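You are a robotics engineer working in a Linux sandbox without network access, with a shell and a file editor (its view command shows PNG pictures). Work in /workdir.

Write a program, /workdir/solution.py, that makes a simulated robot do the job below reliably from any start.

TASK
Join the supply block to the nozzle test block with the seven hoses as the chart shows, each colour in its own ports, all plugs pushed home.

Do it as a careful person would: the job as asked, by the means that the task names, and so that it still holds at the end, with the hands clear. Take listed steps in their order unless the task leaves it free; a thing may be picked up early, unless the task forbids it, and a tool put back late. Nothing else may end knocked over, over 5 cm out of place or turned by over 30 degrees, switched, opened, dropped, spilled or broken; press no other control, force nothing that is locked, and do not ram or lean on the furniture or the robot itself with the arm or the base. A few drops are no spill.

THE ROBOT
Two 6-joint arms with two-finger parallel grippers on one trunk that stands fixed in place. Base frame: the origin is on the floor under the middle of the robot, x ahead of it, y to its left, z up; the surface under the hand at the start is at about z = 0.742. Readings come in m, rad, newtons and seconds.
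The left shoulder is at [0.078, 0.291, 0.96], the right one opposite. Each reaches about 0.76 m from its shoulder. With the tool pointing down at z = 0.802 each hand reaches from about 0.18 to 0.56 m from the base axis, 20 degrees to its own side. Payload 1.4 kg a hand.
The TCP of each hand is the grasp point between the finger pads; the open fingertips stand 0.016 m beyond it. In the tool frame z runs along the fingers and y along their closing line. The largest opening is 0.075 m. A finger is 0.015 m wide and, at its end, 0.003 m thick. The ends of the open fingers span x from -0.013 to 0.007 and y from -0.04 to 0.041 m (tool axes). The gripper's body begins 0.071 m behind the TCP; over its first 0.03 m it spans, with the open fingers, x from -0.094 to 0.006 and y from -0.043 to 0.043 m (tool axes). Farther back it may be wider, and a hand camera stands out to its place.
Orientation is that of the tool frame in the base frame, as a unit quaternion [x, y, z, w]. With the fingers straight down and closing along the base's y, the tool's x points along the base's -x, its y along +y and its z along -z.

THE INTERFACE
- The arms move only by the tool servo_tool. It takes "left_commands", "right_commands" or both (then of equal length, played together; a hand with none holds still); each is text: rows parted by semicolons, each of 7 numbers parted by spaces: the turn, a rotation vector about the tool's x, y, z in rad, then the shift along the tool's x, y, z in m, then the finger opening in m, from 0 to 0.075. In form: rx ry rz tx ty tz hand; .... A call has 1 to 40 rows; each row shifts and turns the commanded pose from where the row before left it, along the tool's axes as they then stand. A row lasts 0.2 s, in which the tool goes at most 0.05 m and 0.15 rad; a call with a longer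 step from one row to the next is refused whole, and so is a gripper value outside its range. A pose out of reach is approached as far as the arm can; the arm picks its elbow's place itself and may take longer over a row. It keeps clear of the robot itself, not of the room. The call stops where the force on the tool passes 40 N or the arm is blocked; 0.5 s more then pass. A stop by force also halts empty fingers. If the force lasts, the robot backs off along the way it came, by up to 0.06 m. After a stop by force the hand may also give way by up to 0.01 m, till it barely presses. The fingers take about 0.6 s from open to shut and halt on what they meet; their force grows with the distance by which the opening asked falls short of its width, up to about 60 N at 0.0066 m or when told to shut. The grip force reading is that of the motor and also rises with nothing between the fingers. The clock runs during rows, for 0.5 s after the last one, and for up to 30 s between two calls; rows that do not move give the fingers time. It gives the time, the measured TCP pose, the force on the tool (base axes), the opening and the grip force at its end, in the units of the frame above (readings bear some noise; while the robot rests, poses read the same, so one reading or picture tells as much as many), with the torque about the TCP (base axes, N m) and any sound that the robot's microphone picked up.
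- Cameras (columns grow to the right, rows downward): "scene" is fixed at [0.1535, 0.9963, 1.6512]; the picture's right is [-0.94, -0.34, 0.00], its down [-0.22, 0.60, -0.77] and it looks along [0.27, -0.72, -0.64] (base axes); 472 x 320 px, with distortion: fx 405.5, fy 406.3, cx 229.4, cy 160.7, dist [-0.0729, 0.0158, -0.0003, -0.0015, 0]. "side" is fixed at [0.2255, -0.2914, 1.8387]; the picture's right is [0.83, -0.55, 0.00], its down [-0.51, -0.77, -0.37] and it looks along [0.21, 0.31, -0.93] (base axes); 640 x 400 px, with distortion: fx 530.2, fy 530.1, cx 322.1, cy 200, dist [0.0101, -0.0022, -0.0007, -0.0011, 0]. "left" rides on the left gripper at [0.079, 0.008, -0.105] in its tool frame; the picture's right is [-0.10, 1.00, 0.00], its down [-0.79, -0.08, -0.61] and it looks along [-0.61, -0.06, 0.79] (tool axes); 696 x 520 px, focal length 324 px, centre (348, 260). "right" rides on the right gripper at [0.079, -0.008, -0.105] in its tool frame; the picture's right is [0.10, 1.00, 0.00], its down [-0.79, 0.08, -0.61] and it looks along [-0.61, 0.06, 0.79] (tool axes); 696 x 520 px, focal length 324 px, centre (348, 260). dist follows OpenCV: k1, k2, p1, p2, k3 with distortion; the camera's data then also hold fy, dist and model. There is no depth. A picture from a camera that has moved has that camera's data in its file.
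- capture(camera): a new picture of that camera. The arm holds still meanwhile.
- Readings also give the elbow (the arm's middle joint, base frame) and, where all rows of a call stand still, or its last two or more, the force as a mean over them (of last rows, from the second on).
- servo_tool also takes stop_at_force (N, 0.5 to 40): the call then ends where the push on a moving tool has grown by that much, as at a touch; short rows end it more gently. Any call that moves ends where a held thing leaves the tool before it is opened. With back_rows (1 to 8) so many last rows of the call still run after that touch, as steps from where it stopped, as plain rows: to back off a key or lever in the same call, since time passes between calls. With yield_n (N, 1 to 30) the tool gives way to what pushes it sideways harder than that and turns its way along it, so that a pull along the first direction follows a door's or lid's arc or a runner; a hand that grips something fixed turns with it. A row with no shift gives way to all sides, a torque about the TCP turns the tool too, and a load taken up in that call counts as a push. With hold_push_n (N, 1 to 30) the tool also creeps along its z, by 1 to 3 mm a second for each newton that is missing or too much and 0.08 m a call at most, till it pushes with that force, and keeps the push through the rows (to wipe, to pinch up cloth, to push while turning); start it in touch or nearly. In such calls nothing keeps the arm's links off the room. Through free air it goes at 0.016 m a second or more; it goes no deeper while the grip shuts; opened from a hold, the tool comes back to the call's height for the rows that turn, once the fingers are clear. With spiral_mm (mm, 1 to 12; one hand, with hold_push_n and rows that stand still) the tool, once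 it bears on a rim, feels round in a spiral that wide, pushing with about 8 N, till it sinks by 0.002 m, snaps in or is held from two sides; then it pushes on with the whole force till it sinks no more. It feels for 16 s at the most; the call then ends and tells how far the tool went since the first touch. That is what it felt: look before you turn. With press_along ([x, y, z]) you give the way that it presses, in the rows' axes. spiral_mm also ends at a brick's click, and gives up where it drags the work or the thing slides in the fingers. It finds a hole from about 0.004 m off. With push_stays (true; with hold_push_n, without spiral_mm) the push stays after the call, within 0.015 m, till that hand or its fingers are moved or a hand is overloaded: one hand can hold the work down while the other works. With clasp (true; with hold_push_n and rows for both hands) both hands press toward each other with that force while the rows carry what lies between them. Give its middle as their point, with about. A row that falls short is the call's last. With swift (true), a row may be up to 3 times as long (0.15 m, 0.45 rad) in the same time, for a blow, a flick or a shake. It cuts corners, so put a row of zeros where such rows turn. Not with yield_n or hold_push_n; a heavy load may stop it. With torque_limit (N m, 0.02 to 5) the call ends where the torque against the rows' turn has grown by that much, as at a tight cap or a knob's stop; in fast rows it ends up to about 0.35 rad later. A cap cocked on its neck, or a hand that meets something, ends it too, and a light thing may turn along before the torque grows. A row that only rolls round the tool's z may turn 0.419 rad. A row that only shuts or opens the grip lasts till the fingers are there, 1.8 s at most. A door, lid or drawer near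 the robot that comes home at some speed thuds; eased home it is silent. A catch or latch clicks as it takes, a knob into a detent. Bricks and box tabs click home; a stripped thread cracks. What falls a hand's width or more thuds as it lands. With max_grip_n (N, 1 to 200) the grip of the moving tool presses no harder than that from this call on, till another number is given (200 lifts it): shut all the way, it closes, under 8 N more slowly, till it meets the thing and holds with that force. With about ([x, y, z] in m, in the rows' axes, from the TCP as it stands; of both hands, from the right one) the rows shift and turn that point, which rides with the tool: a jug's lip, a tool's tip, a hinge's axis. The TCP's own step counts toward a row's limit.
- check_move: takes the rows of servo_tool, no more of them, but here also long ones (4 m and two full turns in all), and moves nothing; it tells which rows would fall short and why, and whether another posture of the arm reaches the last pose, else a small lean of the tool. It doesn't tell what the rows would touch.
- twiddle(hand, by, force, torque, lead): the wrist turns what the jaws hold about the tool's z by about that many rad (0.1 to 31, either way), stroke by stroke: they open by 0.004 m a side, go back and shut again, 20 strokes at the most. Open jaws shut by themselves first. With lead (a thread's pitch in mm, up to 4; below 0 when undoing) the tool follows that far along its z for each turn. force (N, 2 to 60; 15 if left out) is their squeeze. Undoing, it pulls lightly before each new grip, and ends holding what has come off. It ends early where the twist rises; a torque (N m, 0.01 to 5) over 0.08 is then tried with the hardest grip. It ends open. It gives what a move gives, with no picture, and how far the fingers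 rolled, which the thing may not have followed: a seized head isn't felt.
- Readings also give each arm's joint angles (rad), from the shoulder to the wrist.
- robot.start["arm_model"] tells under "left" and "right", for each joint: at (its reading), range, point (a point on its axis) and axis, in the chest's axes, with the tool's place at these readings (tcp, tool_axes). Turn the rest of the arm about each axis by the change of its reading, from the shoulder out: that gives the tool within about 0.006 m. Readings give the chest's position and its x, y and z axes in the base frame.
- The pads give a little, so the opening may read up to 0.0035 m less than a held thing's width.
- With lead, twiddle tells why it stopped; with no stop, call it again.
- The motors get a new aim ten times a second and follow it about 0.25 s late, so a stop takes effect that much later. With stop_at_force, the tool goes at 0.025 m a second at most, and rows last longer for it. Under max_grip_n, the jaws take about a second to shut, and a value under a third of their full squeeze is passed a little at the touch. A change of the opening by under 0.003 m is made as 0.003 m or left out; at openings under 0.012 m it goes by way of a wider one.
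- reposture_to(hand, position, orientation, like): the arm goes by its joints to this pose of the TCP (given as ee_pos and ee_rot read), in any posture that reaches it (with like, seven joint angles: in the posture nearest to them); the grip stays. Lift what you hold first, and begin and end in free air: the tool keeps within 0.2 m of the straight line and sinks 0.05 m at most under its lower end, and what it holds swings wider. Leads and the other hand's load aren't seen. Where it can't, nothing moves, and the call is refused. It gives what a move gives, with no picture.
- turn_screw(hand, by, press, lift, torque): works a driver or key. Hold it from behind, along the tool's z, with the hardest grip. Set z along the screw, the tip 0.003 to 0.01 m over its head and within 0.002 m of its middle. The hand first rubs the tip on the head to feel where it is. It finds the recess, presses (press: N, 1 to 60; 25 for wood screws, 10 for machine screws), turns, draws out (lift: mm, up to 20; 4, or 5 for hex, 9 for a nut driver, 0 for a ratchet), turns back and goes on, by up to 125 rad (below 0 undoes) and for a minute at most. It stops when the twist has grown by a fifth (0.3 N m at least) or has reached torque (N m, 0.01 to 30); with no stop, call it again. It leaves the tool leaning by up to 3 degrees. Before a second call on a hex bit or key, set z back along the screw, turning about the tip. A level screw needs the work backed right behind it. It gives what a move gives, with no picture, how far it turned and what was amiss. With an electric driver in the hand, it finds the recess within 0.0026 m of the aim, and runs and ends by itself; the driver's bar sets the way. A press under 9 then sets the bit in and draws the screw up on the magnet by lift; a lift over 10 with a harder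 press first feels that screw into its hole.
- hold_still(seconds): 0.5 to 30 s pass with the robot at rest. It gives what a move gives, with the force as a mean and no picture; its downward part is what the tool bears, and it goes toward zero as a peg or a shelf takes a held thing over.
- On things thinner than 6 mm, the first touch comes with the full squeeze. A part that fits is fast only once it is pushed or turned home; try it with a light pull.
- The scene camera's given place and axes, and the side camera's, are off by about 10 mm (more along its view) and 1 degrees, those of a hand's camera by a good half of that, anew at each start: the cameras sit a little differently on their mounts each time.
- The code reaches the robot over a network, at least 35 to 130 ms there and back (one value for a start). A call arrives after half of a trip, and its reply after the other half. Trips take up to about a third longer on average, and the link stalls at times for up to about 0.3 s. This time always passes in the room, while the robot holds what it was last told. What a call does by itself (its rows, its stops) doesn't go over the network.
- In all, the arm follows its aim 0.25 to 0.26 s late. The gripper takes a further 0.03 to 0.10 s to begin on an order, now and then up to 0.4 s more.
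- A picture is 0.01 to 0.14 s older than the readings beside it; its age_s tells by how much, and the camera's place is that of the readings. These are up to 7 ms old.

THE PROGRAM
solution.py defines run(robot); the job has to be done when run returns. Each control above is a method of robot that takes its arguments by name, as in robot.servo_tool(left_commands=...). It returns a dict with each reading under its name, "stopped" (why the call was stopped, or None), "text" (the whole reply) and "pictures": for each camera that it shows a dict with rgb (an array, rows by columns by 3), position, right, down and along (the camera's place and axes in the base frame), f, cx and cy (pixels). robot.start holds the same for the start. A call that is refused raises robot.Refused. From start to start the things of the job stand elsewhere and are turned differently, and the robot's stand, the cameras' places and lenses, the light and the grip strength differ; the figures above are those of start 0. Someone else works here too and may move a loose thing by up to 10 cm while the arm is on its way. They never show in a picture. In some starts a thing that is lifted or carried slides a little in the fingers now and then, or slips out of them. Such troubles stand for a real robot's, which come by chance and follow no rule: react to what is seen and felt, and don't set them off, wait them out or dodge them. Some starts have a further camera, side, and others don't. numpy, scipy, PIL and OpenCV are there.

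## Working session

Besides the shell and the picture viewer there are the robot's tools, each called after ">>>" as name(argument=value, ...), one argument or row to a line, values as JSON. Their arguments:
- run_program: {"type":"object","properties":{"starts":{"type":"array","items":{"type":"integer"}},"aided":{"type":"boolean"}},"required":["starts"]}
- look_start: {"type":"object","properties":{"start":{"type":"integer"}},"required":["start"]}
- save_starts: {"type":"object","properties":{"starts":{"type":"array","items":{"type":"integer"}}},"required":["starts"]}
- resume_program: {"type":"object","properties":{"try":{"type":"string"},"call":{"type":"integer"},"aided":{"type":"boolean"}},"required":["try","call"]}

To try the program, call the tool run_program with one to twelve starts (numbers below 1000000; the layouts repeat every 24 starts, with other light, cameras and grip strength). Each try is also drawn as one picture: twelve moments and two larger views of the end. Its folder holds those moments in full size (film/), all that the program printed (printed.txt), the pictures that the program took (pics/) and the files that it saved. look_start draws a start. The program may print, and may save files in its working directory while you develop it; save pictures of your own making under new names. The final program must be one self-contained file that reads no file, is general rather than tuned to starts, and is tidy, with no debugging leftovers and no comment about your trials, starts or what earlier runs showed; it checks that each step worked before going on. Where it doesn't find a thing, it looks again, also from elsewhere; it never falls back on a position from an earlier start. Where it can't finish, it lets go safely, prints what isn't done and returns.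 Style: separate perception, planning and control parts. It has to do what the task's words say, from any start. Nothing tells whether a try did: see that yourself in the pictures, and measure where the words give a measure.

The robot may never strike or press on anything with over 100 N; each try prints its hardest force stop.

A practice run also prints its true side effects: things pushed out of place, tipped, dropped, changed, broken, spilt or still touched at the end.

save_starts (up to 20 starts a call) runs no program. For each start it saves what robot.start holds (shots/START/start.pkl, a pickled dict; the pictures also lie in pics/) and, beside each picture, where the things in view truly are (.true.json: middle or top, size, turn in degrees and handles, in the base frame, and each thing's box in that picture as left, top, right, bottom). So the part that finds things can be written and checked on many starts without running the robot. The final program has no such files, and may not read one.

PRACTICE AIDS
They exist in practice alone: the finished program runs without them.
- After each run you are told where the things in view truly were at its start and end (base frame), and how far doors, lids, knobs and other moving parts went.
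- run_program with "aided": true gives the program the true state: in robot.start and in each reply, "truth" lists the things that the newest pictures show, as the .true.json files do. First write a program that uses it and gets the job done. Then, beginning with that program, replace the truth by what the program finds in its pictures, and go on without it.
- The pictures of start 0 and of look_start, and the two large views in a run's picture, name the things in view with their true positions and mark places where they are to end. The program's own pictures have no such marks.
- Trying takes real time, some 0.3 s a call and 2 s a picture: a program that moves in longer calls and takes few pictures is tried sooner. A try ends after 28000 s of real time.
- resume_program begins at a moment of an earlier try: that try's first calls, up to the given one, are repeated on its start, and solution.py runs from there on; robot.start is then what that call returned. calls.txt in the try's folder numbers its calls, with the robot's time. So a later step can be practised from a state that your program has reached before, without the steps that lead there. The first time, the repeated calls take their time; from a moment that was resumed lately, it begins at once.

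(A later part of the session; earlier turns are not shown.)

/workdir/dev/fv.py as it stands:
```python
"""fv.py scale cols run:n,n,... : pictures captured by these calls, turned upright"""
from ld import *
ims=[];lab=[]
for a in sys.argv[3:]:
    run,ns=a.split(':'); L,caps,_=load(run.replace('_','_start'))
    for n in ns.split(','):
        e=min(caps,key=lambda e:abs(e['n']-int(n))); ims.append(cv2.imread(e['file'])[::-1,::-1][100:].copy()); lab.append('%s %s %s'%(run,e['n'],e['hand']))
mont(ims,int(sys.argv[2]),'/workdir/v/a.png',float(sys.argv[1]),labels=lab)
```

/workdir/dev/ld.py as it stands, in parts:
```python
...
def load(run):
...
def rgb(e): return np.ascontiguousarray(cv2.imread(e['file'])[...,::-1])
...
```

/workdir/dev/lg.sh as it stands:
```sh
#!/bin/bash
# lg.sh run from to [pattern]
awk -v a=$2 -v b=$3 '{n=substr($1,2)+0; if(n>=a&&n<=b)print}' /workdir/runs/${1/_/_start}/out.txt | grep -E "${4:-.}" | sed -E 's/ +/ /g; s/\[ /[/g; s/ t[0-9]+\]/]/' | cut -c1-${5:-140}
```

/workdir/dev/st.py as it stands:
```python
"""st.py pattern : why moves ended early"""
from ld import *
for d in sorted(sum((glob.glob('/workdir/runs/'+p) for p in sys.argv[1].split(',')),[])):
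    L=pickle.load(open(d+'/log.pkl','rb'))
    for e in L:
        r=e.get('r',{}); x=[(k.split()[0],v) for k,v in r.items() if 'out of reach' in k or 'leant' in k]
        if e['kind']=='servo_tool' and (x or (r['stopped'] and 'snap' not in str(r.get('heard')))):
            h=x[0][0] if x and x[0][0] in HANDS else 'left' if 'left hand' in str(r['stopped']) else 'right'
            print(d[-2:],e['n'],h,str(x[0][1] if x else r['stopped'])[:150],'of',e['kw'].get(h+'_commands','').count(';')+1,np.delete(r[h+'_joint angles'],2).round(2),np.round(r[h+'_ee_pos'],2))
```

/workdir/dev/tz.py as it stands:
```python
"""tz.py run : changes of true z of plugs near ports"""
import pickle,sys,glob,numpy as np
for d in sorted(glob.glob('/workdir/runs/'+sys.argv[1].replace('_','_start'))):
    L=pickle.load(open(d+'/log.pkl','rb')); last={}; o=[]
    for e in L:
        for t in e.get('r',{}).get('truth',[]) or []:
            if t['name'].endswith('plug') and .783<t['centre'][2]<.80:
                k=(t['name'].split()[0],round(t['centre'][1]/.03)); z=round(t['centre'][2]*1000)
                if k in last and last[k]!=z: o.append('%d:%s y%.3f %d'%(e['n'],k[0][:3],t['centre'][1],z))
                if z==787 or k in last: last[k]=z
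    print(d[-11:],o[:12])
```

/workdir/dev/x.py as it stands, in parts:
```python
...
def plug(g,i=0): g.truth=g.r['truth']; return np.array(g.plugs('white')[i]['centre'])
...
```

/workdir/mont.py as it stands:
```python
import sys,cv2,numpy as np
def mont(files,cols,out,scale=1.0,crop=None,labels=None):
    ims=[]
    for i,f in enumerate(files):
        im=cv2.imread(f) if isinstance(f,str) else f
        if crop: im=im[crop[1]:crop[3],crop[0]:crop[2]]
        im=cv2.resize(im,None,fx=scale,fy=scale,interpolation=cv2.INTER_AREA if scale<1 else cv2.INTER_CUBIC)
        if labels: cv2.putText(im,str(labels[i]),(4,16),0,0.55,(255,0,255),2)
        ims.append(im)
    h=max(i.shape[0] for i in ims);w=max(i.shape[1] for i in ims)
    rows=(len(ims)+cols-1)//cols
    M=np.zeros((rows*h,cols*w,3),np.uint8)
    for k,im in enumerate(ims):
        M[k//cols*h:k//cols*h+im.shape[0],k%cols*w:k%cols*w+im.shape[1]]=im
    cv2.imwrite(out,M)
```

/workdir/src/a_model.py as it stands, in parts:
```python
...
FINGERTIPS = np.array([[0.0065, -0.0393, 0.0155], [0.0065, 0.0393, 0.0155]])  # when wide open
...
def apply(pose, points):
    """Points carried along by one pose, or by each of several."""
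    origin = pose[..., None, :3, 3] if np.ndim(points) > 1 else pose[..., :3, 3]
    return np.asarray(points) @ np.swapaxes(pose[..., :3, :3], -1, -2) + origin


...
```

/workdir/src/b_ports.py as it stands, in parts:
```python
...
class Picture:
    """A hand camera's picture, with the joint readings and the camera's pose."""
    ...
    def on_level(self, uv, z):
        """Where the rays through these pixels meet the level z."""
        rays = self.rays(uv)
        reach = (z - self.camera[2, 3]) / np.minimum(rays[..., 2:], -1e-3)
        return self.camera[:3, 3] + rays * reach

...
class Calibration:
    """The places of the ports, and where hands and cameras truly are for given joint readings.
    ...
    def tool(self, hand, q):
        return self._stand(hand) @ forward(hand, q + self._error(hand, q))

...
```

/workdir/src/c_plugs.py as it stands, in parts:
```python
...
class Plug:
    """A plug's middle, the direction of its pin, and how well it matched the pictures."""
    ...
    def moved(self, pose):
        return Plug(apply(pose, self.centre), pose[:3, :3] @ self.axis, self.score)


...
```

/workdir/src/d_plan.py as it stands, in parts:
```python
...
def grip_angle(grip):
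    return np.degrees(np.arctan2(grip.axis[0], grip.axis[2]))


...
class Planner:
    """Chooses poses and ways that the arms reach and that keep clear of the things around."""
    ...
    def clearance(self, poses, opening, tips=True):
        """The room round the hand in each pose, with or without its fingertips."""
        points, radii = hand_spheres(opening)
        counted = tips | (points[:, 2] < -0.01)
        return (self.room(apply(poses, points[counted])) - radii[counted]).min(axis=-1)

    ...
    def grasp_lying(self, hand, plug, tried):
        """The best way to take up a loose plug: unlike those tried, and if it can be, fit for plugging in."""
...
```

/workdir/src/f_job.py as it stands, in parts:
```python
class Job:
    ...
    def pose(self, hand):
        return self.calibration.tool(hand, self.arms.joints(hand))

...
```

>>> run_program(
  starts=[93,94,95,96,97,100,101,102,103,104,122,131],
  aided=true,
)

```text
start 93: the program ran to its end; ended at 2201 s after 1287 calls; force stops 2, the hardest at 40 N; side effects: hs orange b is still touched; hs orange hose is still touched; picture: runs/036_start93/film.png
truly, at the start (base frame, m): white hose middle [0.462, 0.335, 0.744]; white hose plug middle [0.314, 0.335, 0.747], turned 90.0 degrees; white hose plug middle [0.61, 0.335, 0.747], turned 90.0 degrees; yellow hose middle [0.467, 0.288, 0.744]; yellow hose plug middle [0.319, 0.289, 0.747], turned 89.0 degrees; yellow hose plug middle [0.616, 0.286, 0.747], turned 89.0 degrees; orange hose middle [0.476, 0.248, 0.744]; orange hose plug middle [0.328, 0.256, 0.747], turned 87.0 degrees; orange hose plug middle [0.624, 0.239, 0.747], turned 87.0 degrees; black hose middle [0.454, 0.196, 0.744]; black hose plug middle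 [0.306, 0.179, 0.747], turned 100.0 degrees; black hose plug middle [0.602, 0.205, 0.747], turned 93.0 degrees; blue hose middle [0.467, -0.113, 0.744]; blue hose plug middle [0.319, -0.106, 0.747], turned 87.0 degrees; blue hose plug middle [0.615, -0.12, 0.747], turned 87.0 degrees; red hose middle [0.446, -0.152, 0.744]
truly, at the end (base frame, m): white hose middle [0.548, 0.046, 0.863]; white hose plug middle [0.568, 0.108, 0.787], turned -7.0 degrees; white hose plug middle [0.532, -0.017, 0.787], turned 5.0 degrees; yellow hose middle [0.555, 0.039, 0.861]; yellow hose plug middle [0.532, 0.107, 0.787], turned 14.0 degrees; yellow hose plug middle [0.568, -0.017, 0.787], turned -3.0 degrees; orange hose middle [0.116, -0.05, 0.131]; orange hose plug middle [0.141, -0.166, 0.06], turned 72.0 degrees; orange hose plug middle [0.091, 0.091, 0.148], turned -1.0 degrees; black hose middle [0.479, 0.044, 0.862]; black hose plug middle [0.46, 0.107, 0.787], turned 14.0 degrees; black hose plug middle [0.496, -0.017, 0.787], turned -28.0 degrees; blue hose middle [0.408, 0.048, 0.862]; blue hose plug middle [0.388, -0.017, 0.787], turned 158.0 degrees; blue hose plug middle [0.424, 0.107, 0.787], turned 159.0 degrees; red hose middle [0.37, 0.049, 0.862]

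start 94: the program ran to its end; ended at 939 s after 507 calls; force stops 0; side effects: none; picture: runs/036_start94/film.png
truly, at the start (base frame, m): white hose middle [0.402, 0.18, 0.744]; white hose plug middle [0.254, 0.179, 0.747], turned 91.0 degrees; white hose plug middle [0.55, 0.182, 0.747], turned 91.0 degrees; yellow hose middle [0.396, 0.133, 0.744]; yellow hose plug middle [0.248, 0.137, 0.747], turned 88.0 degrees; yellow hose plug middle [0.544, 0.128, 0.747], turned 88.0 degrees; orange hose middle [0.386, 0.098, 0.744]; orange hose plug middle [0.238, 0.099, 0.747], turned 90.0 degrees; orange hose plug middle [0.534, 0.097, 0.747], turned 90.0 degrees; black hose middle [0.458, 0.044, 0.744]; black hose plug middle [0.31, 0.036, 0.747], turned 93.0 degrees; black hose plug middle [0.606, 0.052, 0.747], turned 93.0 degrees; blue hose middle [0.487, -0.278, 0.744]; blue hose plug middle [0.347, -0.329, 0.747], turned 115.0 degrees; blue hose plug middle [0.631, -0.251, 0.747], turned 96.0 degrees; red hose middle [0.397, -0.264, 0.75]
truly, at the end (base frame, m): white hose middle [0.5, -0.107, 0.862]; white hose plug middle [0.518, -0.042, 0.787], turned 3.0 degrees; white hose plug middle [0.482, -0.167, 0.787], turned -7.0 degrees; yellow hose middle [0.505, -0.113, 0.861]; yellow hose plug middle [0.482, -0.043, 0.787], turned 9.0 degrees; yellow hose plug middle [0.518, -0.167, 0.787], turned -31.0 degrees; orange hose middle [0.43, -0.107, 0.862]; orange hose plug middle [0.446, -0.042, 0.787], turned 41.0 degrees; orange hose plug middle [0.41, -0.167, 0.787], turned 2.0 degrees; black hose middle [0.434, -0.107, 0.862]; black hose plug middle [0.41, -0.043, 0.787], turned 161.0 degrees; black hose plug middle [0.446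, -0.167, 0.787], turned -171.0 degrees; blue hose middle [0.359, -0.101, 0.862]; blue hose plug middle [0.338, -0.167, 0.787], turned 168.0 degrees; blue hose plug middle [0.374, -0.043, 0.787], turned 155.0 degrees; red hose middle [0.32, -0.101, 0.863]

start 95: the program ran to its end; ended at 942 s after 526 calls; force stops 1, the hardest at 40 N; side effects: none; picture: runs/036_start95/film.png
truly, at the start (base frame, m): white hose middle [0.479, 0.26, 0.744]; white hose plug middle [0.331, 0.268, 0.747], turned 87.0 degrees; white hose plug middle [0.627, 0.252, 0.747], turned 87.0 degrees; yellow hose middle [0.398, 0.271, 0.753]; yellow hose plug middle [0.251, 0.283, 0.747], turned 85.0 degrees; yellow hose plug middle [0.546, 0.257, 0.747], turned 85.0 degrees; orange hose middle [0.42, 0.19, 0.745]; orange hose plug middle [0.271, 0.193, 0.747], turned 88.0 degrees; orange hose plug middle [0.568, 0.19, 0.748], turned 91.0 degrees; black hose middle [0.504, 0.179, 0.744]; black hose plug middle [0.357, 0.154, 0.747], turned 100.0 degrees; black hose plug middle [0.65, 0.205, 0.747], turned 100.0 degrees; blue hose middle [0.485, -0.162, 0.744]; blue hose plug middle [0.338, -0.182, 0.747], turned 98.0 degrees; blue hose plug middle [0.632, -0.143, 0.747], turned 98.0 degrees; red hose middle [0.409, -0.204, 0.744]
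truly, at the end (base frame, m): white hose middle [0.5, -0.008, 0.862]; white hose plug middle [0.518, 0.057, 0.787], turned -3.0 degrees; white hose plug middle [0.482, -0.067, 0.787], turned -10.0 degrees; yellow hose middle [0.505, -0.009, 0.863]; yellow hose plug middle [0.482, 0.056, 0.787], turned -19.0 degrees; yellow hose plug middle [0.518, -0.067, 0.787], turned 20.0 degrees; orange hose middle [0.428, -0.006, 0.863]; orange hose plug middle [0.446, 0.057, 0.787], turned -1.0 degrees; orange hose plug middle [0.41, -0.066, 0.787], turned -9.0 degrees; black hose middle [0.438, -0.009, 0.861]; black hose plug middle [0.41, 0.057, 0.787], turned 116.0 degrees; black hose plug middle [0.446, -0.067, 0.787], turned -111.0 degrees; blue hose middle [0.359, -0.001, 0.862]; blue hose plug middle [0.338, -0.067, 0.787], turned 161.0 degrees; blue hose plug middle [0.374, 0.057, 0.787], turned 160.0 degrees; red hose middle [0.316, 0.002, 0.857]

start 96: the program ran to its end; ended at 964 s after 534 calls; force stops 0; side effects: none; picture: runs/036_start96/film.png
truly, at the start (base frame, m): white hose middle [0.526, 0.238, 0.745]; white hose plug middle [0.379, 0.253, 0.747], turned 88.0 degrees; white hose plug middle [0.676, 0.236, 0.747], turned 87.0 degrees; yellow hose middle [0.452, 0.251, 0.744]; yellow hose plug middle [0.304, 0.249, 0.747], turned 91.0 degrees; yellow hose plug middle [0.6, 0.254, 0.747], turned 91.0 degrees; orange hose middle [0.542, 0.156, 0.744]; orange hose plug middle [0.394, 0.167, 0.747], turned 86.0 degrees; orange hose plug middle [0.69, 0.145, 0.747], turned 86.0 degrees; black hose middle [0.452, 0.142, 0.744]; black hose plug middle [0.305, 0.131, 0.747], turned 91.0 degrees; black hose plug middle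 [0.601, 0.137, 0.747], turned 91.0 degrees; blue hose middle [0.545, -0.198, 0.744]; blue hose plug middle [0.396, -0.198, 0.747], turned 90.0 degrees; blue hose plug middle [0.693, -0.198, 0.747], turned 90.0 degrees; red hose middle [0.479, -0.177, 0.747]
truly, at the end (base frame, m): white hose middle [0.557, -0.005, 0.862]; white hose plug middle [0.568, 0.057, 0.787], turned -152.0 degrees; white hose plug middle [0.532, -0.067, 0.787], turned -168.0 degrees; yellow hose middle [0.557, -0.013, 0.859]; yellow hose plug middle [0.532, 0.058, 0.787], turned 28.0 degrees; yellow hose plug middle [0.568, -0.067, 0.787], turned -9.0 degrees; orange hose middle [0.475, -0.009, 0.861]; orange hose plug middle [0.496, 0.057, 0.787], turned -5.0 degrees; orange hose plug middle [0.46, -0.067, 0.787], turned -3.0 degrees; black hose middle [0.471, -0.008, 0.864]; black hose plug middle [0.496, -0.067, 0.787], turned 167.0 degrees; black hose plug middle [0.46, 0.057, 0.787], turned -177.0 degrees; blue hose middle [0.407, -0.004, 0.862]; blue hose plug middle [0.388, -0.067, 0.787], turned -176.0 degrees; blue hose plug middle [0.424, 0.058, 0.787], turned 168.0 degrees; red hose middle [0.373, -0.006, 0.863]

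start 97: the program ran to its end; ended at 2201 s after 1355 calls; force stops 3, the hardest at 40 N; side effects: none; picture: runs/036_start97/film.png
truly, at the start (base frame, m): white hose middle [0.446, 0.278, 0.744]; white hose plug middle [0.298, 0.281, 0.747], turned 89.0 degrees; white hose plug middle [0.594, 0.276, 0.747], turned 89.0 degrees; yellow hose middle [0.516, 0.25, 0.744]; yellow hose plug middle [0.369, 0.239, 0.747], turned 96.0 degrees; yellow hose plug middle [0.664, 0.272, 0.747], turned 96.0 degrees; orange hose middle [0.483, 0.193, 0.744]; orange hose plug middle [0.335, 0.184, 0.747], turned 93.0 degrees; orange hose plug middle [0.631, 0.202, 0.747], turned 93.0 degrees; black hose middle [0.562, 0.176, 0.749]; black hose plug middle [0.416, 0.148, 0.747], turned 101.0 degrees; black hose plug middle [0.707, 0.205, 0.747], turned 101.0 degrees; blue hose middle [0.542, -0.198, 0.749]; blue hose plug middle [0.394, -0.174, 0.747], turned 74.0 degrees; blue hose plug middle [0.686, -0.229, 0.747], turned 85.0 degrees; red hose middle [0.467, -0.204, 0.744]
truly, at the end (base frame, m): white hose middle [0.551, -0.008, 0.862]; white hose plug middle [0.568, 0.057, 0.787], turned 3.0 degrees; white hose plug middle [0.532, -0.066, 0.787], turned -20.0 degrees; yellow hose middle [0.552, -0.016, 0.86]; yellow hose plug middle [0.532, 0.056, 0.787], turned 6.0 degrees; yellow hose plug middle [0.568, -0.067, 0.787], turned -22.0 degrees; orange hose middle [0.478, -0.007, 0.862]; orange hose plug middle [0.496, 0.058, 0.787], turned 5.0 degrees; orange hose plug middle [0.46, -0.067, 0.787], turned -12.0 degrees; black hose middle [0.481, -0.019, 0.861]; black hose plug middle [0.46, 0.056, 0.788], turned 28.0 degrees; black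 hose plug middle [0.496, -0.066, 0.787], turned -24.0 degrees; blue hose middle [0.395, 0.005, 0.86]; blue hose plug middle [0.388, -0.067, 0.787], turned -157.0 degrees; blue hose plug middle [0.424, 0.056, 0.787], turned 173.0 degrees; red hose middle [0.372, -0.004, 0.862]

start 100: the program ran to its end; ended at 1106 s after 580 calls; force stops 2, the hardest at 40 N; side effects: none; picture: runs/036_start100/film.png
truly, at the start (base frame, m): white hose middle [0.531, 0.272, 0.744]; white hose plug middle [0.383, 0.279, 0.747], turned 87.0 degrees; white hose plug middle [0.679, 0.266, 0.747], turned 87.0 degrees; yellow hose middle [0.411, 0.18, 0.748]; yellow hose plug middle [0.287, 0.097, 0.747], turned -58.0 degrees; yellow hose plug middle [0.528, 0.271, 0.752], turned -51.0 degrees; orange hose middle [0.496, 0.2, 0.744]; orange hose plug middle [0.348, 0.202, 0.747], turned 88.0 degrees; orange hose plug middle [0.644, 0.205, 0.747], turned 93.0 degrees; black hose middle [0.478, 0.161, 0.745]; black hose plug middle [0.33, 0.159, 0.748], turned 90.0 degrees; black hose plug middle [0.627, 0.166, 0.747], turned 93.0 degrees; blue hose middle [0.535, -0.15, 0.744]; blue hose plug middle [0.388, -0.141, 0.747], turned 84.0 degrees; blue hose plug middle [0.684, -0.147, 0.747], turned 93.0 degrees; red hose middle [0.457, -0.184, 0.744]
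truly, at the end (base frame, m): white hose middle [0.55, -0.004, 0.862]; white hose plug middle [0.568, 0.058, 0.787], turned 2.0 degrees; white hose plug middle [0.532, -0.067, 0.787], turned -25.0 degrees; yellow hose middle [0.554, -0.009, 0.862]; yellow hose plug middle [0.568, -0.067, 0.787], turned -55.0 degrees; yellow hose plug middle [0.532, 0.056, 0.787], turned 59.0 degrees; orange hose middle [0.479, -0.008, 0.863]; orange hose plug middle [0.496, 0.057, 0.787], turned 61.0 degrees; orange hose plug middle [0.46, -0.067, 0.787], turned -69.0 degrees; black hose middle [0.482, -0.008, 0.862]; black hose plug middle [0.46, 0.057, 0.787], turned 24.0 degrees; black hose plug middle [0.496, -0.067, 0.787], turned -27.0 degrees; blue hose middle [0.408, -0.009, 0.862]; blue hose plug middle [0.388, -0.067, 0.787], turned 155.0 degrees; blue hose plug middle [0.424, 0.057, 0.787], turned -160.0 degrees; red hose middle [0.37, -0.005, 0.862]

start 101: the program ran to its end; ended at 956 s after 532 calls; force stops 0; side effects: none; picture: runs/036_start101/film.png
truly, at the start (base frame, m): white hose middle [0.565, 0.154, 0.746]; white hose plug middle [0.417, 0.161, 0.748], turned 91.0 degrees; white hose plug middle [0.714, 0.144, 0.747], turned 87.0 degrees; yellow hose middle [0.442, 0.179, 0.744]; yellow hose plug middle [0.293, 0.179, 0.747], turned 90.0 degrees; yellow hose plug middle [0.59, 0.179, 0.747], turned 90.0 degrees; orange hose middle [0.452, 0.148, 0.745]; orange hose plug middle [0.304, 0.141, 0.747], turned 92.0 degrees; orange hose plug middle [0.6, 0.159, 0.753], turned 95.0 degrees; black hose middle [0.519, 0.098, 0.744]; black hose plug middle [0.371, 0.105, 0.747], turned 87.0 degrees; black hose plug middle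 [0.667, 0.091, 0.747], turned 87.0 degrees; blue hose middle [0.432, -0.188, 0.744]; blue hose plug middle [0.288, -0.172, 0.747], turned 82.0 degrees; blue hose plug middle [0.585, -0.192, 0.747], turned 84.0 degrees; red hose middle [0.498, -0.251, 0.744]
truly, at the end (base frame, m): white hose middle [0.552, -0.057, 0.862]; white hose plug middle [0.568, 0.008, 0.787], turned 8.0 degrees; white hose plug middle [0.532, -0.116, 0.787], turned -8.0 degrees; yellow hose middle [0.557, -0.065, 0.86]; yellow hose plug middle [0.532, 0.006, 0.787], turned 14.0 degrees; yellow hose plug middle [0.568, -0.117, 0.787], turned -27.0 degrees; orange hose middle [0.479, -0.058, 0.862]; orange hose plug middle [0.496, 0.007, 0.787], turned 0.0 degrees; orange hose plug middle [0.46, -0.117, 0.787], turned -17.0 degrees; black hose middle [0.485, -0.064, 0.861]; black hose plug middle [0.46, 0.006, 0.787], turned 10.0 degrees; black hose plug middle [0.496, -0.117, 0.787], turned -28.0 degrees; blue hose middle [0.412, -0.056, 0.86]; blue hose plug middle [0.388, -0.118, 0.787], turned -162.0 degrees; blue hose plug middle [0.424, 0.008, 0.787], turned 177.0 degrees; red hose middle [0.377, -0.052, 0.86]

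start 102: the program ran to its end; ended at 905 s after 501 calls; force stops 0; side effects: none; picture: runs/036_start102/film.png
truly, at the start (base frame, m): white hose middle [0.479, 0.296, 0.751]; white hose plug middle [0.334, 0.325, 0.747], turned 78.0 degrees; white hose plug middle [0.624, 0.265, 0.747], turned 78.0 degrees; yellow hose middle [0.401, 0.287, 0.744]; yellow hose plug middle [0.253, 0.283, 0.747], turned 92.0 degrees; yellow hose plug middle [0.549, 0.291, 0.747], turned 92.0 degrees; orange hose middle [0.506, 0.188, 0.746]; orange hose plug middle [0.367, 0.238, 0.747], turned 75.0 degrees; orange hose plug middle [0.65, 0.148, 0.747], turned 71.0 degrees; black hose middle [0.416, 0.201, 0.744]; black hose plug middle [0.267, 0.206, 0.747], turned 88.0 degrees; black hose plug middle [0.564, 0.197, 0.747], turned 88.0 degrees; blue hose middle [0.486, -0.116, 0.744]; blue hose plug middle [0.338, -0.114, 0.747], turned 89.0 degrees; blue hose plug middle [0.634, -0.118, 0.747], turned 89.0 degrees; red hose middle [0.5, -0.169, 0.744]
truly, at the end (base frame, m): white hose middle [0.5, 0.042, 0.862]; white hose plug middle [0.518, 0.107, 0.787], turned -13.0 degrees; white hose plug middle [0.482, -0.017, 0.787], turned 0.0 degrees; yellow hose middle [0.504, 0.039, 0.861]; yellow hose plug middle [0.482, 0.107, 0.787], turned 12.0 degrees; yellow hose plug middle [0.518, -0.017, 0.787], turned -20.0 degrees; orange hose middle [0.418, 0.046, 0.862]; orange hose plug middle [0.446, 0.107, 0.787], turned 25.0 degrees; orange hose plug middle [0.41, -0.017, 0.787], turned -25.0 degrees; black hose middle [0.435, 0.035, 0.861]; black hose plug middle [0.41, 0.106, 0.787], turned 23.0 degrees; black hose plug middle [0.446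, -0.017, 0.787], turned -25.0 degrees; blue hose middle [0.357, 0.043, 0.861]; blue hose plug middle [0.338, -0.017, 0.787], turned 24.0 degrees; blue hose plug middle [0.374, 0.107, 0.787], turned -1.0 degrees; red hose middle [0.321, 0.047, 0.862]

start 103: the program ran to its end; ended at 825 s after 436 calls; force stops 0; side effects: none; picture: runs/036_start103/film.png
truly, at the start (base frame, m): white hose middle [0.483, 0.147, 0.744]; white hose plug middle [0.335, 0.157, 0.747], turned 86.0 degrees; white hose plug middle [0.631, 0.136, 0.747], turned 86.0 degrees; yellow hose middle [0.483, 0.074, 0.744]; yellow hose plug middle [0.34, 0.116, 0.747], turned 74.0 degrees; yellow hose plug middle [0.625, 0.032, 0.747], turned 73.0 degrees; orange hose middle [0.398, 0.122, 0.744]; orange hose plug middle [0.254, 0.157, 0.747], turned 77.0 degrees; orange hose plug middle [0.542, 0.088, 0.747], turned 77.0 degrees; black hose middle [0.386, 0.043, 0.744]; black hose plug middle [0.239, 0.057, 0.747], turned 85.0 degrees; black hose plug middle [0.534, 0.03, 0.747], turned 85.0 degrees; blue hose middle [0.478, -0.264, 0.744]; blue hose plug middle [0.33, -0.251, 0.747], turned 85.0 degrees; blue hose plug middle [0.625, -0.278, 0.747], turned 85.0 degrees; red hose middle [0.413, -0.308, 0.744]
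truly, at the end (base frame, m): white hose middle [0.501, -0.108, 0.862]; white hose plug middle [0.518, -0.043, 0.787], turned 3.0 degrees; white hose plug middle [0.482, -0.167, 0.787], turned -5.0 degrees; yellow hose middle [0.507, -0.117, 0.86]; yellow hose plug middle [0.482, -0.044, 0.788], turned 28.0 degrees; yellow hose plug middle [0.518, -0.167, 0.787], turned -34.0 degrees; orange hose middle [0.427, -0.106, 0.862]; orange hose plug middle [0.446, -0.043, 0.787], turned -9.0 degrees; orange hose plug middle [0.41, -0.167, 0.787], turned -25.0 degrees; black hose middle [0.433, -0.111, 0.862]; black hose plug middle [0.41, -0.044, 0.787], turned -19.0 degrees; black hose plug middle [0.446, -0.167, 0.787], turned 2.0 degrees; blue hose middle [0.359, -0.104, 0.862]; blue hose plug middle [0.338, -0.167, 0.787], turned 144.0 degrees; blue hose plug middle [0.374, -0.043, 0.787], turned 155.0 degrees; red hose middle [0.322, -0.101, 0.862]

start 104: the program ran to its end; ended at 1032 s after 537 calls; force stops 1, the hardest at 40 N; side effects: none; picture: runs/036_start104/film.png
truly, at the start (base frame, m): white hose middle [0.545, 0.275, 0.746]; white hose plug middle [0.401, 0.313, 0.748], turned 76.0 degrees; white hose plug middle [0.689, 0.239, 0.747], turned 77.0 degrees; yellow hose middle [0.455, 0.295, 0.744]; yellow hose plug middle [0.307, 0.299, 0.747], turned 88.0 degrees; yellow hose plug middle [0.604, 0.291, 0.747], turned 88.0 degrees; orange hose middle [0.467, 0.255, 0.744]; orange hose plug middle [0.319, 0.265, 0.747], turned 86.0 degrees; orange hose plug middle [0.615, 0.245, 0.747], turned 86.0 degrees; black hose middle [0.445, 0.21, 0.744]; black hose plug middle [0.297, 0.22, 0.747], turned 86.0 degrees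; black hose plug middle [0.593, 0.201, 0.747], turned 86.0 degrees; blue hose middle [0.466, -0.095, 0.744]; blue hose plug middle [0.319, -0.088, 0.747], turned 90.0 degrees; blue hose plug middle [0.615, -0.094, 0.747], turned 89.0 degrees; red hose middle [0.514, -0.192, 0.747]
truly, at the end (base frame, m): white hose middle [0.551, 0.042, 0.861]; white hose plug middle [0.568, 0.107, 0.787], turned -178.0 degrees; white hose plug middle [0.532, -0.017, 0.787], turned -158.0 degrees; yellow hose middle [0.535, 0.051, 0.855]; yellow hose plug middle [0.568, -0.017, 0.787], turned -165.0 degrees; yellow hose plug middle [0.532, 0.106, 0.787], turned 112.0 degrees; orange hose middle [0.476, 0.044, 0.862]; orange hose plug middle [0.496, 0.107, 0.787], turned 6.0 degrees; orange hose plug middle [0.46, -0.016, 0.787], turned -12.0 degrees; black hose middle [0.478, 0.041, 0.861]; black hose plug middle [0.46, 0.107, 0.787], turned -1.0 degrees; black hose plug middle [0.496, -0.017, 0.787], turned 4.0 degrees; blue hose middle [0.413, 0.04, 0.862]; blue hose plug middle [0.388, -0.016, 0.787], turned 156.0 degrees; blue hose plug middle [0.424, 0.107, 0.787], turned -169.0 degrees; red hose middle [0.375, 0.05, 0.861]

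start 122: the program ran to its end; ended at 903 s after 508 calls; force stops 2, the hardest at 40 N; side effects: none; picture: runs/036_start122/film.png
truly, at the start (base frame, m): white hose middle [0.428, 0.101, 0.747]; white hose plug middle [0.281, 0.121, 0.747], turned -102.0 degrees; white hose plug middle [0.576, 0.101, 0.747], turned -86.0 degrees; yellow hose middle [0.347, 0.101, 0.751]; yellow hose plug middle [0.199, 0.103, 0.747], turned 89.0 degrees; yellow hose plug middle [0.496, 0.115, 0.748], turned 112.0 degrees; orange hose middle [0.349, 0.057, 0.744]; orange hose plug middle [0.202, 0.074, 0.747], turned 84.0 degrees; orange hose plug middle [0.496, 0.041, 0.747], turned 84.0 degrees; black hose middle [0.361, -0.007, 0.744]; black hose plug middle [0.213, -0.018, 0.747], turned 94.0 degrees; black hose plug middle [0.508, 0.005, 0.747], turned 94.0 degrees; blue hose middle [0.349, -0.176, 0.744]; blue hose plug middle [0.201, -0.196, 0.747], turned 101.0 degrees; blue hose plug middle [0.497, -0.163, 0.747], turned 95.0 degrees; red hose middle [0.375, -0.341, 0.744]
truly, at the end (base frame, m): white hose middle [0.453, -0.158, 0.862]; white hose plug middle [0.468, -0.093, 0.787], turned 153.0 degrees; white hose plug middle [0.432, -0.217, 0.787], turned -165.0 degrees; yellow hose middle [0.45, -0.156, 0.859]; yellow hose plug middle [0.432, -0.092, 0.787], turned -15.0 degrees; yellow hose plug middle [0.468, -0.217, 0.787], turned -10.0 degrees; orange hose middle [0.378, -0.153, 0.863]; orange hose plug middle [0.396, -0.093, 0.787], turned 146.0 degrees; orange hose plug middle [0.36, -0.216, 0.787], turned 177.0 degrees; black hose middle [0.378, -0.161, 0.86]; black hose plug middle [0.36, -0.093, 0.787], turned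 -1.0 degrees; black hose plug middle [0.396, -0.217, 0.787], turned -22.0 degrees; blue hose middle [0.304, -0.156, 0.86]; blue hose plug middle [0.288, -0.218, 0.787], turned 12.0 degrees; blue hose plug middle [0.323, -0.093, 0.787], turned -24.0 degrees; red hose middle [0.275, -0.154, 0.861]

start 131: the program ran to its end; ended at 947 s after 509 calls; force stops 0; side effects: none; picture: runs/036_start131/film.png
truly, at the start (base frame, m): white hose middle [0.362, 0.335, 0.744]; white hose plug middle [0.214, 0.335, 0.747], turned 90.0 degrees; white hose plug middle [0.51, 0.335, 0.747], turned 90.0 degrees; yellow hose middle [0.491, 0.296, 0.744]; yellow hose plug middle [0.344, 0.282, 0.747], turned 95.0 degrees; yellow hose plug middle [0.639, 0.31, 0.747], turned 95.0 degrees; orange hose middle [0.362, 0.252, 0.744]; orange hose plug middle [0.214, 0.266, 0.747], turned 85.0 degrees; orange hose plug middle [0.509, 0.238, 0.747], turned 85.0 degrees; black hose middle [0.386, 0.207, 0.744]; black hose plug middle [0.238, 0.211, 0.747], turned 89.0 degrees; black hose plug middle [0.534, 0.203, 0.747], turned 89.0 degrees; blue hose middle [0.368, -0.106, 0.744]; blue hose plug middle [0.22, -0.114, 0.747], turned 93.0 degrees; blue hose plug middle [0.516, -0.097, 0.747], turned 93.0 degrees; red hose middle [0.435, -0.176, 0.744]
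truly, at the end (base frame, m): white hose middle [0.45, 0.041, 0.862]; white hose plug middle [0.468, 0.107, 0.787], turned 5.0 degrees; white hose plug middle [0.432, -0.017, 0.787], turned -24.0 degrees; yellow hose middle [0.458, 0.038, 0.86]; yellow hose plug middle [0.433, 0.107, 0.787], turned 3.0 degrees; yellow hose plug middle [0.468, -0.017, 0.787], turned -23.0 degrees; orange hose middle [0.377, 0.045, 0.862]; orange hose plug middle [0.396, 0.107, 0.787], turned -16.0 degrees; orange hose plug middle [0.36, -0.017, 0.787], turned -20.0 degrees; black hose middle [0.386, 0.04, 0.855]; black hose plug middle [0.397, -0.017, 0.787], turned 18.0 degrees; black hose plug middle [0.36, 0.107, 0.787], turned -96.0 degrees; blue hose middle [0.309, 0.049, 0.862]; blue hose plug middle [0.288, -0.017, 0.787], turned -180.0 degrees; blue hose plug middle [0.325, 0.107, 0.787], turned 161.0 degrees; red hose middle [0.264, 0.052, 0.862]
```

```bash
cd /workdir; python3 dev/sm.py '036*' | sed -E 's/ +/ /g' | cut -c1-620; python3 dev/tz.py '036*' | cut -c1-200 | grep -v '\[\]'
```

```text
036_100: | yellow@57 phL <nosnap@81> hL..! DROP-half R <slip@116> POP@126 UhL <nosnap@140> hL.!R.! | orange@296 p DROP-hoist THUD@308 <slip@311> phhL.!R.! | red@486 p <STOP@496> p DROP-hoist THUD@511 <slip@514> phL...!R.! | ALL | END t1106 real 2157
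036_101: | white@101 p DROP-hoist THUD@113 <slip@116> phL.!R..! | green@265 ph DROP-offer THUD@281 <slip@284> phL.!R..! | blue@347 phhL.!.!.!R.! | red@417 p DROP-hoist THUD@429 <slip@432> phL.!R <nosnap@478> POP@487 UhL.!R.! | ALL | END t956 real 1959
036_102: | white@103 ph DROP-offer THUD@119 <slip@122> phhL..!R.! | orange@242 phL.! DROP-half R <slip@280> POP@290 UhL.!R.! | blue@368 p DROP-hoist THUD@380 <slip@383> phhL.!R.! | ALL | END t905 real 1803
036_103: | yellow@57 ph DROP-offer THUD@73 <slip@76> phL.!R.! | white@123 p DROP-hoist THUD@135 <slip@138> phL.!R.! | orange@229 ph DROP-both L <slip@253> hL.!R.! | ALL | END t825 real 1596
036_104: | yellow@57 p DROP-hoist THUD@69 <slip@72> phhhL.!R.! | white@140 p <STOP@151> hL.!R.! | orange@232 phL.! DROP-half R <slip@268> POP@278 UhL.!R.! | green@312 p <STOP@322> phL.!R.! | blue@369 <STOP@376> p <noclose@394> phhL.!R.! | red@462 ph DROP-offer THUD@478 <slip@481> phL.!R.! | ALL | END t1032 real 1987
036_122: | blue@57 p <noclose@72> phh DROP-offer THUD@98 <slip@101> phL.!R.! | yellow@201 ph DROP-both L <slip@225> hL.!R.! | orange@360 p DROP-hoist THUD@372 <slip@375> phL..!...!R..! | ALL | END t903 real 1834
036_131: | black@145 p DROP-hoist <slip@160> phhhL.!R..!.!.!.! | orange@256 ph DROP-both L <slip@280> hL.!R.! | red@411 ph DROP-offer THUD@427 <slip@430> phhL.!R..! | ALL | END t947 real 1933
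036_93: | white@101 p DROP-hoist THUD@113 <slip@116> phL.!R.! | black@163 <STOP@170> phhL.!R.! | orange@232 ph DROP-offer THUD@248 THUD@249 <slip@251> <nohose@294> <nohose@336> <nohose@378> <nohose@422> <nohose@464> <nohose@506> <nohose@548> | green@552 p DROP-hoist THUD@564 <slip@567> phhL.!R.! | orange@726 <nohose@766> <nohose@808> <nohose@850> <nohose@892> <nohose@936> <nohose@978> <nohose@1020> <nohose@1062> | orange@1074 <nohose@1114> <nohose@1156> <nohose@1198> <nohose@1240> <nohose@1284> | if s.t-s.t0>globals().get('TMAX',1e9): r | SystemError: time limit | END t2201 real 4140
036_94: | yellow@57 phL..! DROP-half R <slip@98> POP@108 UhL.!R.! | black@186 p DROP-hoist THUD@201 <slip@204> phhL.!R.! | orange@267 ph DROP-offer THUD@283 <slip@286> phL..!R.! | ALL | END t939 real 1859
036_95: | red@57 ph DROP-offer THUD@73 <slip@76> p <noclose@88> ph <noclose@120> hL.!R.! | black@246 p DROP-hoist THUD@258 <slip@261> phhL.!R..!.!.!.! | green@404 p DROP-hoist THUD@416 <slip@419> phL..!R.! | ALL | END t942 real 1865
036_96: | yellow@57 p DROP-hoist THUD@69 <slip@72> phL..!R.! | black@170 phhL.! DROP-half R <slip@222> POP@232 UhL.!R.! | orange@268 phhL.! DROP-half R <slip@318> POP@328 UhL.!R.! | ALL | END t964 real 1995
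036_97: | green@252 ph DROP-offer THUD@268 THUD@269 <slip@271> <nohose@314> <nohose@356> <nohose@398> <nohose@442> <nohose@484> <nohose@526> <nohose@568> | blue@572 p DROP-hoist THUD@584 <slip@587> phL.!R.! | red@640 phL.! DROP-half R <slip@678> POP@688 UhL.!R.! | green@730 <nohose@770> <nohose@812> <nohose@854> <nohose@896> <nohose@940> <nohose@982> <nohose@1024> <nohose@1066> | green@1078 <nohose@1118> <nohose@1160> <nohose@1202> <nohose@1244> <nohose@1288> <nohose@1330> | if s.t-s.t0>globals().get('TMAX',1e9): r | SystemError: time limit | END t2201 real 4186
36_start100 ['160:yel y0.057 794', '163:yel y0.057 787']
36_start102 ['282:ora y0.106 789', '306:ora y0.107 794', '309:ora y0.107 787']
36_start103 ['112:yel y-0.044 788']
36_start104 ['294:ora y0.107 794', '297:ora y0.107 787']
036_start94 ['124:yel y-0.043 794', '127:yel y-0.043 787']
036_start95 ['278:bla y0.158 795']
036_start96 ['250:bla y0.058 794', '253:bla y0.057 787', '346:ora y0.058 794', '349:ora y0.057 787']
036_start97 ['192:bla y0.056 788']
```

```bash
cd /workdir; python3 dev/st.py '036*' | cut -c1-230 | sed -E 's/; the commanded pose is now the measured one//' | head -20; echo; python3 - <<'E'
import pickle,glob,numpy as np,re
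for d in sorted(glob.glob('/workdir/runs/0*')):
    try: L=pickle.load(open(d+'/log.pkl','rb'))
    except Exception: continue
    tg={}; ng=0
    for e in L:
        r=e.get('r',{})
        if e['kind']!='servo_tool': continue
        for h in ('left','right'):
            w=r.get(h+'_grip_width',1)
            if 'held thing left' in str(r.get('stopped')) and h in r['stopped']:
                if h in tg: print(d.split('/')[-1],e['n'],h,'grasp#',ng,'dt %.1f'%(r['t']-tg[h][0]),'dz %.2f'%(r[h+'_ee_pos'][2]-tg[h][1][2]),'z0 %.2f'%tg[h][1][2])
            if .0105<w<.0148 and h not in tg: tg[h]=(r['t'],r[h+'_ee_pos']); ng+=1
            elif not .0105<w<.0148: tg.pop(h,None)
E
```

```text
00 496 right stopped in row 4 (right hand): the held thing left the tool of 4 [0.22 0.73 1.8  0.96 1.16 0.42] [ 0.31 -0.16  0.8 ]
04 151 left row 10 (row 10: joint 4 at its end (1 is at the shoulder); short by 0.019 m and 0.07 rad) of 18 [-0.07  0.48  1.16  1.52  1.67 -0.21] [0.4  0.35 1.  ]
04 322 right stopped in row 4 (right hand): the held thing left the tool of 4 [ 0.3   1.03  1.23  1.38  1.75 -0.1 ] [ 0.38 -0.24  0.8 ]
04 376 right stopped in row 5 (right hand): the force on the tool passed its limit at 40 N (the readings are from after the stop); the commanded pose is now the me of 5 [0.59 0.38 2.32 0.06 1.45 0.54] [ 0.31 -0.08  0.78]
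22 419 left stopped in row 10 (left hand): the arm was blocked of 14 [ 0.64  0.8   1.72 -0.07  0.62 -0.83] [ 0.39 -0.09  0.81]
93 170 left stopped in row 5 (left hand): the force on the tool passed its limit at 40 N (the readings are from after the stop); the commanded pose is now the mea of 5 [0.33 0.26 2.54 0.02 1.53 0.76] [0.3  0.18 0.77]

030_start41 226 right grasp# 6 dt 1.9 dz 0.05 z0 0.76
031_start52 545 right grasp# 9 dt 1.9 dz 0.04 z0 0.75
033_start60 112 left grasp# 3 dt 4.8 dz 0.25 z0 0.77
033_start62 363 right grasp# 15 dt 2.5 dz 0.04 z0 0.76
033_start67 114 left grasp# 3 dt 3.2 dz 0.14 z0 0.76
033_start68 305 right grasp# 12 dt 2.2 dz 0.05 z0 0.76
034_start78 161 left grasp# 5 dt 3.3 dz 0.09 z0 0.76
035_start73 156 left grasp# 5 dt 5.0 dz 0.22 z0 0.76
035_start86 67 left grasp# 1 dt 1.7 dz 0.04 z0 0.77
036_start100 496 right grasp# 22 dt 1.8 dz 0.05 z0 0.75
036_start104 322 right grasp# 13 dt 1.6 dz 0.05 z0 0.75
```

```bash
cd /workdir; bash dev/lg.sh 036_104 369 410 '' 200 | head -24; bash dev/lg.sh 036_93 163 190 '' 200 | head -16; cat dev/rd.py; python3 dev/rd.py 036_104 373 378 right; python3 dev/rd.py 036_93 167 172 left; python3 dev/fv.py 0.7 3 036_104:374,391,394 036_93:168,184,187
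```

```text
[369] ===== hose blue
[372] lying blue 0.60 [0.311 -0.094 0.747] T[319 -88 747] tilt 90 d[-7.5 -5.7 0.5]
[372] lying blue 0.60 [0.61 -0.102 0.747] T[615 -94 747] tilt 90 d[-4.9 -7.8 0.4]
[372] best cost 1.62 right
[374] close blue 0.65 T[319 -88 747] tilt 90 d[-8.6 -3. 0.1]
[376] !! stopped in row 5 (right hand): the force on the tool passed its limit at 40 N (the readings are from after the stop); the commanded pose is now the measured one {}
[376] SETBACK the arm was stopped on its way
[376] ===== setback
[381] lying blue 0.60 [0.312 -0.093 0.747] T[319 -88 747] tilt 90 d[-7.4 -5. -0.1]
[381] lying blue 0.59 [0.611 -0.102 0.747] T[615 -94 747] tilt 90 d[-3.7 -7.5 -0.1]
[381] best cost 3.08 right
[385] best cost 3.08 right
[385] gaps [0.0111 0.0081 0.0059 0.0081 0.0059]
[388] lying blue 0.69 [0.309 -0.092 0.748] T[319 -88 747] tilt 90 d[-10. -4.4 0.7]
[388] lying blue 0.55 [0.606 -0.102 0.747] T[615 -94 747] tilt 90 d[-9. -8.5 -0.2]
[388] best cost 2.94 left
[390] close blue 0.65 T[319 -88 747] tilt 90 d[-10.1 -1.9 0.1]
[392] pick left angle 106 open 0.019 cost 3.33 [4. 3.9 18.3] roll 0.10
[394] held blue 0.34 w 0.0000 angle 106 [8. 2.9 18.9] T[319 -91 747] tilt 90 d[-10. -1.1 0. ]
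[394] SETBACK the fingers did not close on the plug
[394] ===== setback
[400] lying blue 0.61 [0.311 -0.093 0.747] T[319 -89 747] tilt 90 d[-8.2 -4.1 0.5]
[400] lying blue 0.59 [0.61 -0.098 0.747] T[615 -94 747] tilt 90 d[-5.3 -4.2 0.4]
[400] best cost 3.46 right
[163] ===== hose black
[166] lying black 0.64 [0.306 0.183 0.744] T[306 179 747] tilt 90 d[0.4 4.4 -3. ]
[166] lying black 0.58 [0.604 0.215 0.746] T[602 205 747] tilt 90 d[1.9 10.1 -1.4]
[166] best cost 1.62 left
[168] close black 0.65 T[306 179 747] tilt 90 d[2.3 4.9 -3.1]
[170] !! stopped in row 5 (left hand): the force on the tool passed its limit at 40 N (the readings are from after the stop); the commanded pose is now the measured one {}
[170] SETBACK the arm was stopped on its way
[170] ===== setback
[175] lying black 0.64 [0.307 0.184 0.745] T[306 179 747] tilt 90 d[0.7 4.7 -2.4]
[175] lying black 0.60 [0.604 0.215 0.745] T[602 205 747] tilt 90 d[2.2 9.6 -1.6]
[175] best cost 2.98 left
[179] best cost 2.98 left
[181] close black 0.75 T[306 179 747] tilt 90 d[-0.4 4.1 -2.2]
[183] pick left angle 92 open 0.019 cost 2.67 [2.1 -0.6 12.2] roll -0.31
[185] held black 0.49 w 0.0123 angle 92 [-0.1 -1.6 11.8] T[306 180 747] tilt 92 d[1.6 4.2 -2.2]
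"""rd.py run from to hand"""
from ld import *
L,_,_=load(sys.argv[1].replace('_','_start')); h=sys.argv[4]; prev=None
for e in L:
    if 'r' in e and int(sys.argv[2])<=e['n']<=int(sys.argv[3]) and e['kind']!='capture':
        r=e['r']; rows=e['kw'].get(h+'_commands','')
        print(e['n'],'t%.1f'%r['t'],rows.count(';')+bool(rows),np.round(r[h+'_ee_pos'],3),np.round(np.delete(r[h+'_joint angles'],2),2),np.round(r[h+'_wrist_force']),'w%.4f'%r[h+'_grip_width'],str(r['stopped'] or '')[:50])
373 t706.1 19 [ 0.316 -0.095  0.818] [0.56 0.24 2.28 0.24 1.47 0.48] [-0.  0. -0.] w0.0439 
375 t710.2 8 [ 0.313 -0.084  0.789] [0.59 0.33 2.31 0.11 1.48 0.53] [-1. -0.  1.] w0.0281 
376 t712.1 5 [ 0.31  -0.08   0.776] [0.59 0.38 2.32 0.06 1.45 0.54] [-1. -0. -0.] w0.0281 stopped in row 5 (right hand): the force on the to
377 t714.2 0 [ 0.309 -0.08   0.776] [0.6  0.38 2.32 0.06 1.45 0.54] [ 1.  0. -0.] w0.0281 
378 t716.6 9 [ 0.312 -0.089  0.806] [0.57 0.27 2.31 0.18 1.45 0.51] [-0.  0.  1.] w0.0281 
167 t296.0 22 [0.302 0.19  0.811] [0.28 0.1  2.48 0.26 1.47 0.53] [-1.  0.  0.] w0.0437 
169 t299.4 9 [0.305 0.182 0.782] [0.32 0.19 2.53 0.09 1.54 0.75] [-1.  0. -0.] w0.0277 
170 t301.2 5 [0.304 0.178 0.767] [0.33 0.26 2.54 0.02 1.53 0.76] [-1.  0.  0.] w0.0277 stopped in row 5 (left hand): the force on the too
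171 t303.6 9 [0.306 0.187 0.796] [0.29 0.13 2.52 0.16 1.52 0.72] [-0. -0.  0.] w0.0277 
172 t305.6 0 [0.306 0.187 0.796] [0.29 0.13 2.52 0.16 1.52 0.72] [ 0.  1. -0.] w0.0277 
```

View /workdir/v/a.png

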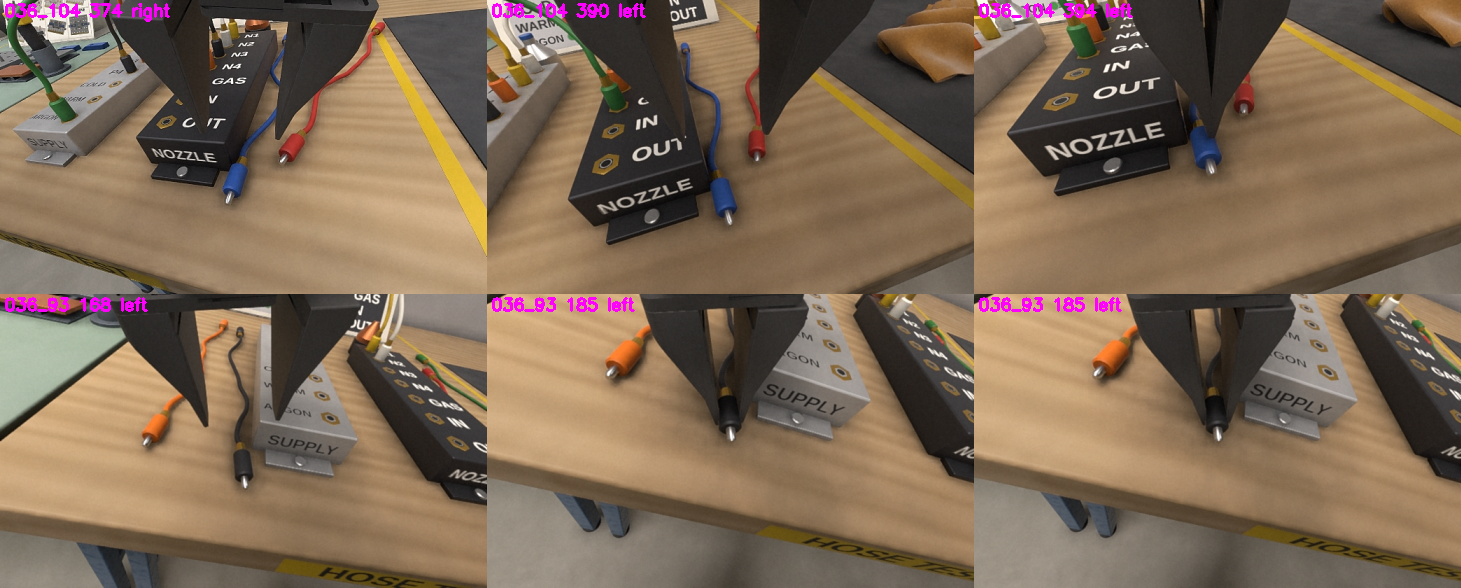

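```bash
cd /workdir; export OMP_NUM_THREADS=1; cat > dev/r3.py <<'E'
from ld import *
for run,n,hand,px in (('036_start104',376,'right',None),('036_start93',170,'left',None)):
    L=pickle.load(open('/workdir/runs/%s/log.pkl'%run,'rb')); EV=pickle.load(open('/workdir/runs/%s/ev.pkl'%run,'rb'))
    st=[e for e in L if e['kind']=='snap' and e['n']==n][0]['state']
    cal=Calibration.__new__(Calibration); cal.__dict__.update(st['cal']); P=Planner(cal,st['rest']['seated']); Bi=np.linalg.inv(P.bench)
    ev=[e for e in EV if e['kind']=='close' and e['n']<=n][-1]; plug=Plug(**ev['plug']); g=P.grasp_lying(hand,plug,[])
    print(run,'plug',apply(Bi,plug.centre),'cost',g.cost,'open',g.opening,'angle',grip_angle(plug.moved(np.linalg.inv(g.pose))),'roll',g.pose[2,1])
    tips=FINGERTIPS*[1,(g.opening/2+.002)/.0393,1]
    print(' goal tips',apply(Bi@g.pose,tips).round(4).tolist(),'clear',P.clearance(g.pose,g.opening,False))
    for e in L:
        if e['kind']=='servo_tool' and e['n'] in (n-1,n):
            T=cal.tool(hand,np.delete(e['r'][hand+'_joint angles'],2)); print(' ',e['n'],apply(Bi@T,tips).round(4).tolist(),'clear',P.clearance(T,g.opening,False).round(4))
# tab corners from the picture
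L,caps,_=load('036_start104'); e=[e for e in caps if e['n']==390][0]
st=[x for x in L if x['kind']=='snap'][-1]['state']; cal.__dict__.update(st['cal']); Bi=np.linalg.inv(Planner(cal,{}).bench)
p=Picture('left',rgb(e),e['q'],e['camera'],None,[])
for name,(x,y),z in (('tab',(607,243),.742),('tab',(698,215),.742),('tab',(607,222),.743),('screw',(651,215),.746),('blk top',(570,199),.774),('blk top',(700,161),.774),('blk foot',(587,232),.74),('blk foot',(708,195),.74)):
    uv=np.array([695-(x-487)/.7,519-(y/.7+100)]); print(name,apply(Bi,p.on_level(uv,z)).round(4))
E
python3 dev/r3.py
```

```text
036_start104 plug [-0.1403 -0.1337  0.7471] cost 1.5932571419007069 open 0.028 angle 103.64355519216089 roll 0.20791167951633927
 goal tips [[-0.141, -0.1484, 0.7379], [-0.1457, -0.1175, 0.7446]] clear 0.0031353755495708846
  375 [[-0.1411, -0.1525, 0.7619], [-0.1459, -0.1215, 0.7686]] clear 0.0243
  376 [[-0.1447, -0.1479, 0.7489], [-0.1494, -0.1172, 0.7564]] clear 0.0144
036_start93 plug [-0.1524  0.1337  0.7439] cost 1.537021451022794 open 0.028 angle 105.63878094280254 roll -0.20792993437424895
 goal tips [[-0.1498, 0.1167, 0.7414], [-0.1596, 0.1465, 0.7348]] clear 0.0036655633617926906
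  169 [[-0.1508, 0.1205, 0.7655], [-0.1605, 0.1503, 0.7588]] clear 0.0163
  170 [[-0.1517, 0.1158, 0.7511], [-0.1613, 0.1455, 0.7441]] clear 0.0123
tab [-0.1453 -0.0545  0.742 ]
tab [-0.1461 -0.1137  0.742 ]
tab [-0.131  -0.0527  0.743 ]
screw [-0.1381 -0.0835  0.746 ]
blk top [-0.13   -0.0443  0.774 ]
blk top [-0.1293 -0.1242  0.774 ]
blk foot [-0.1319 -0.0384  0.74  ]
blk foot [-0.1322 -0.1229  0.74  ]
```

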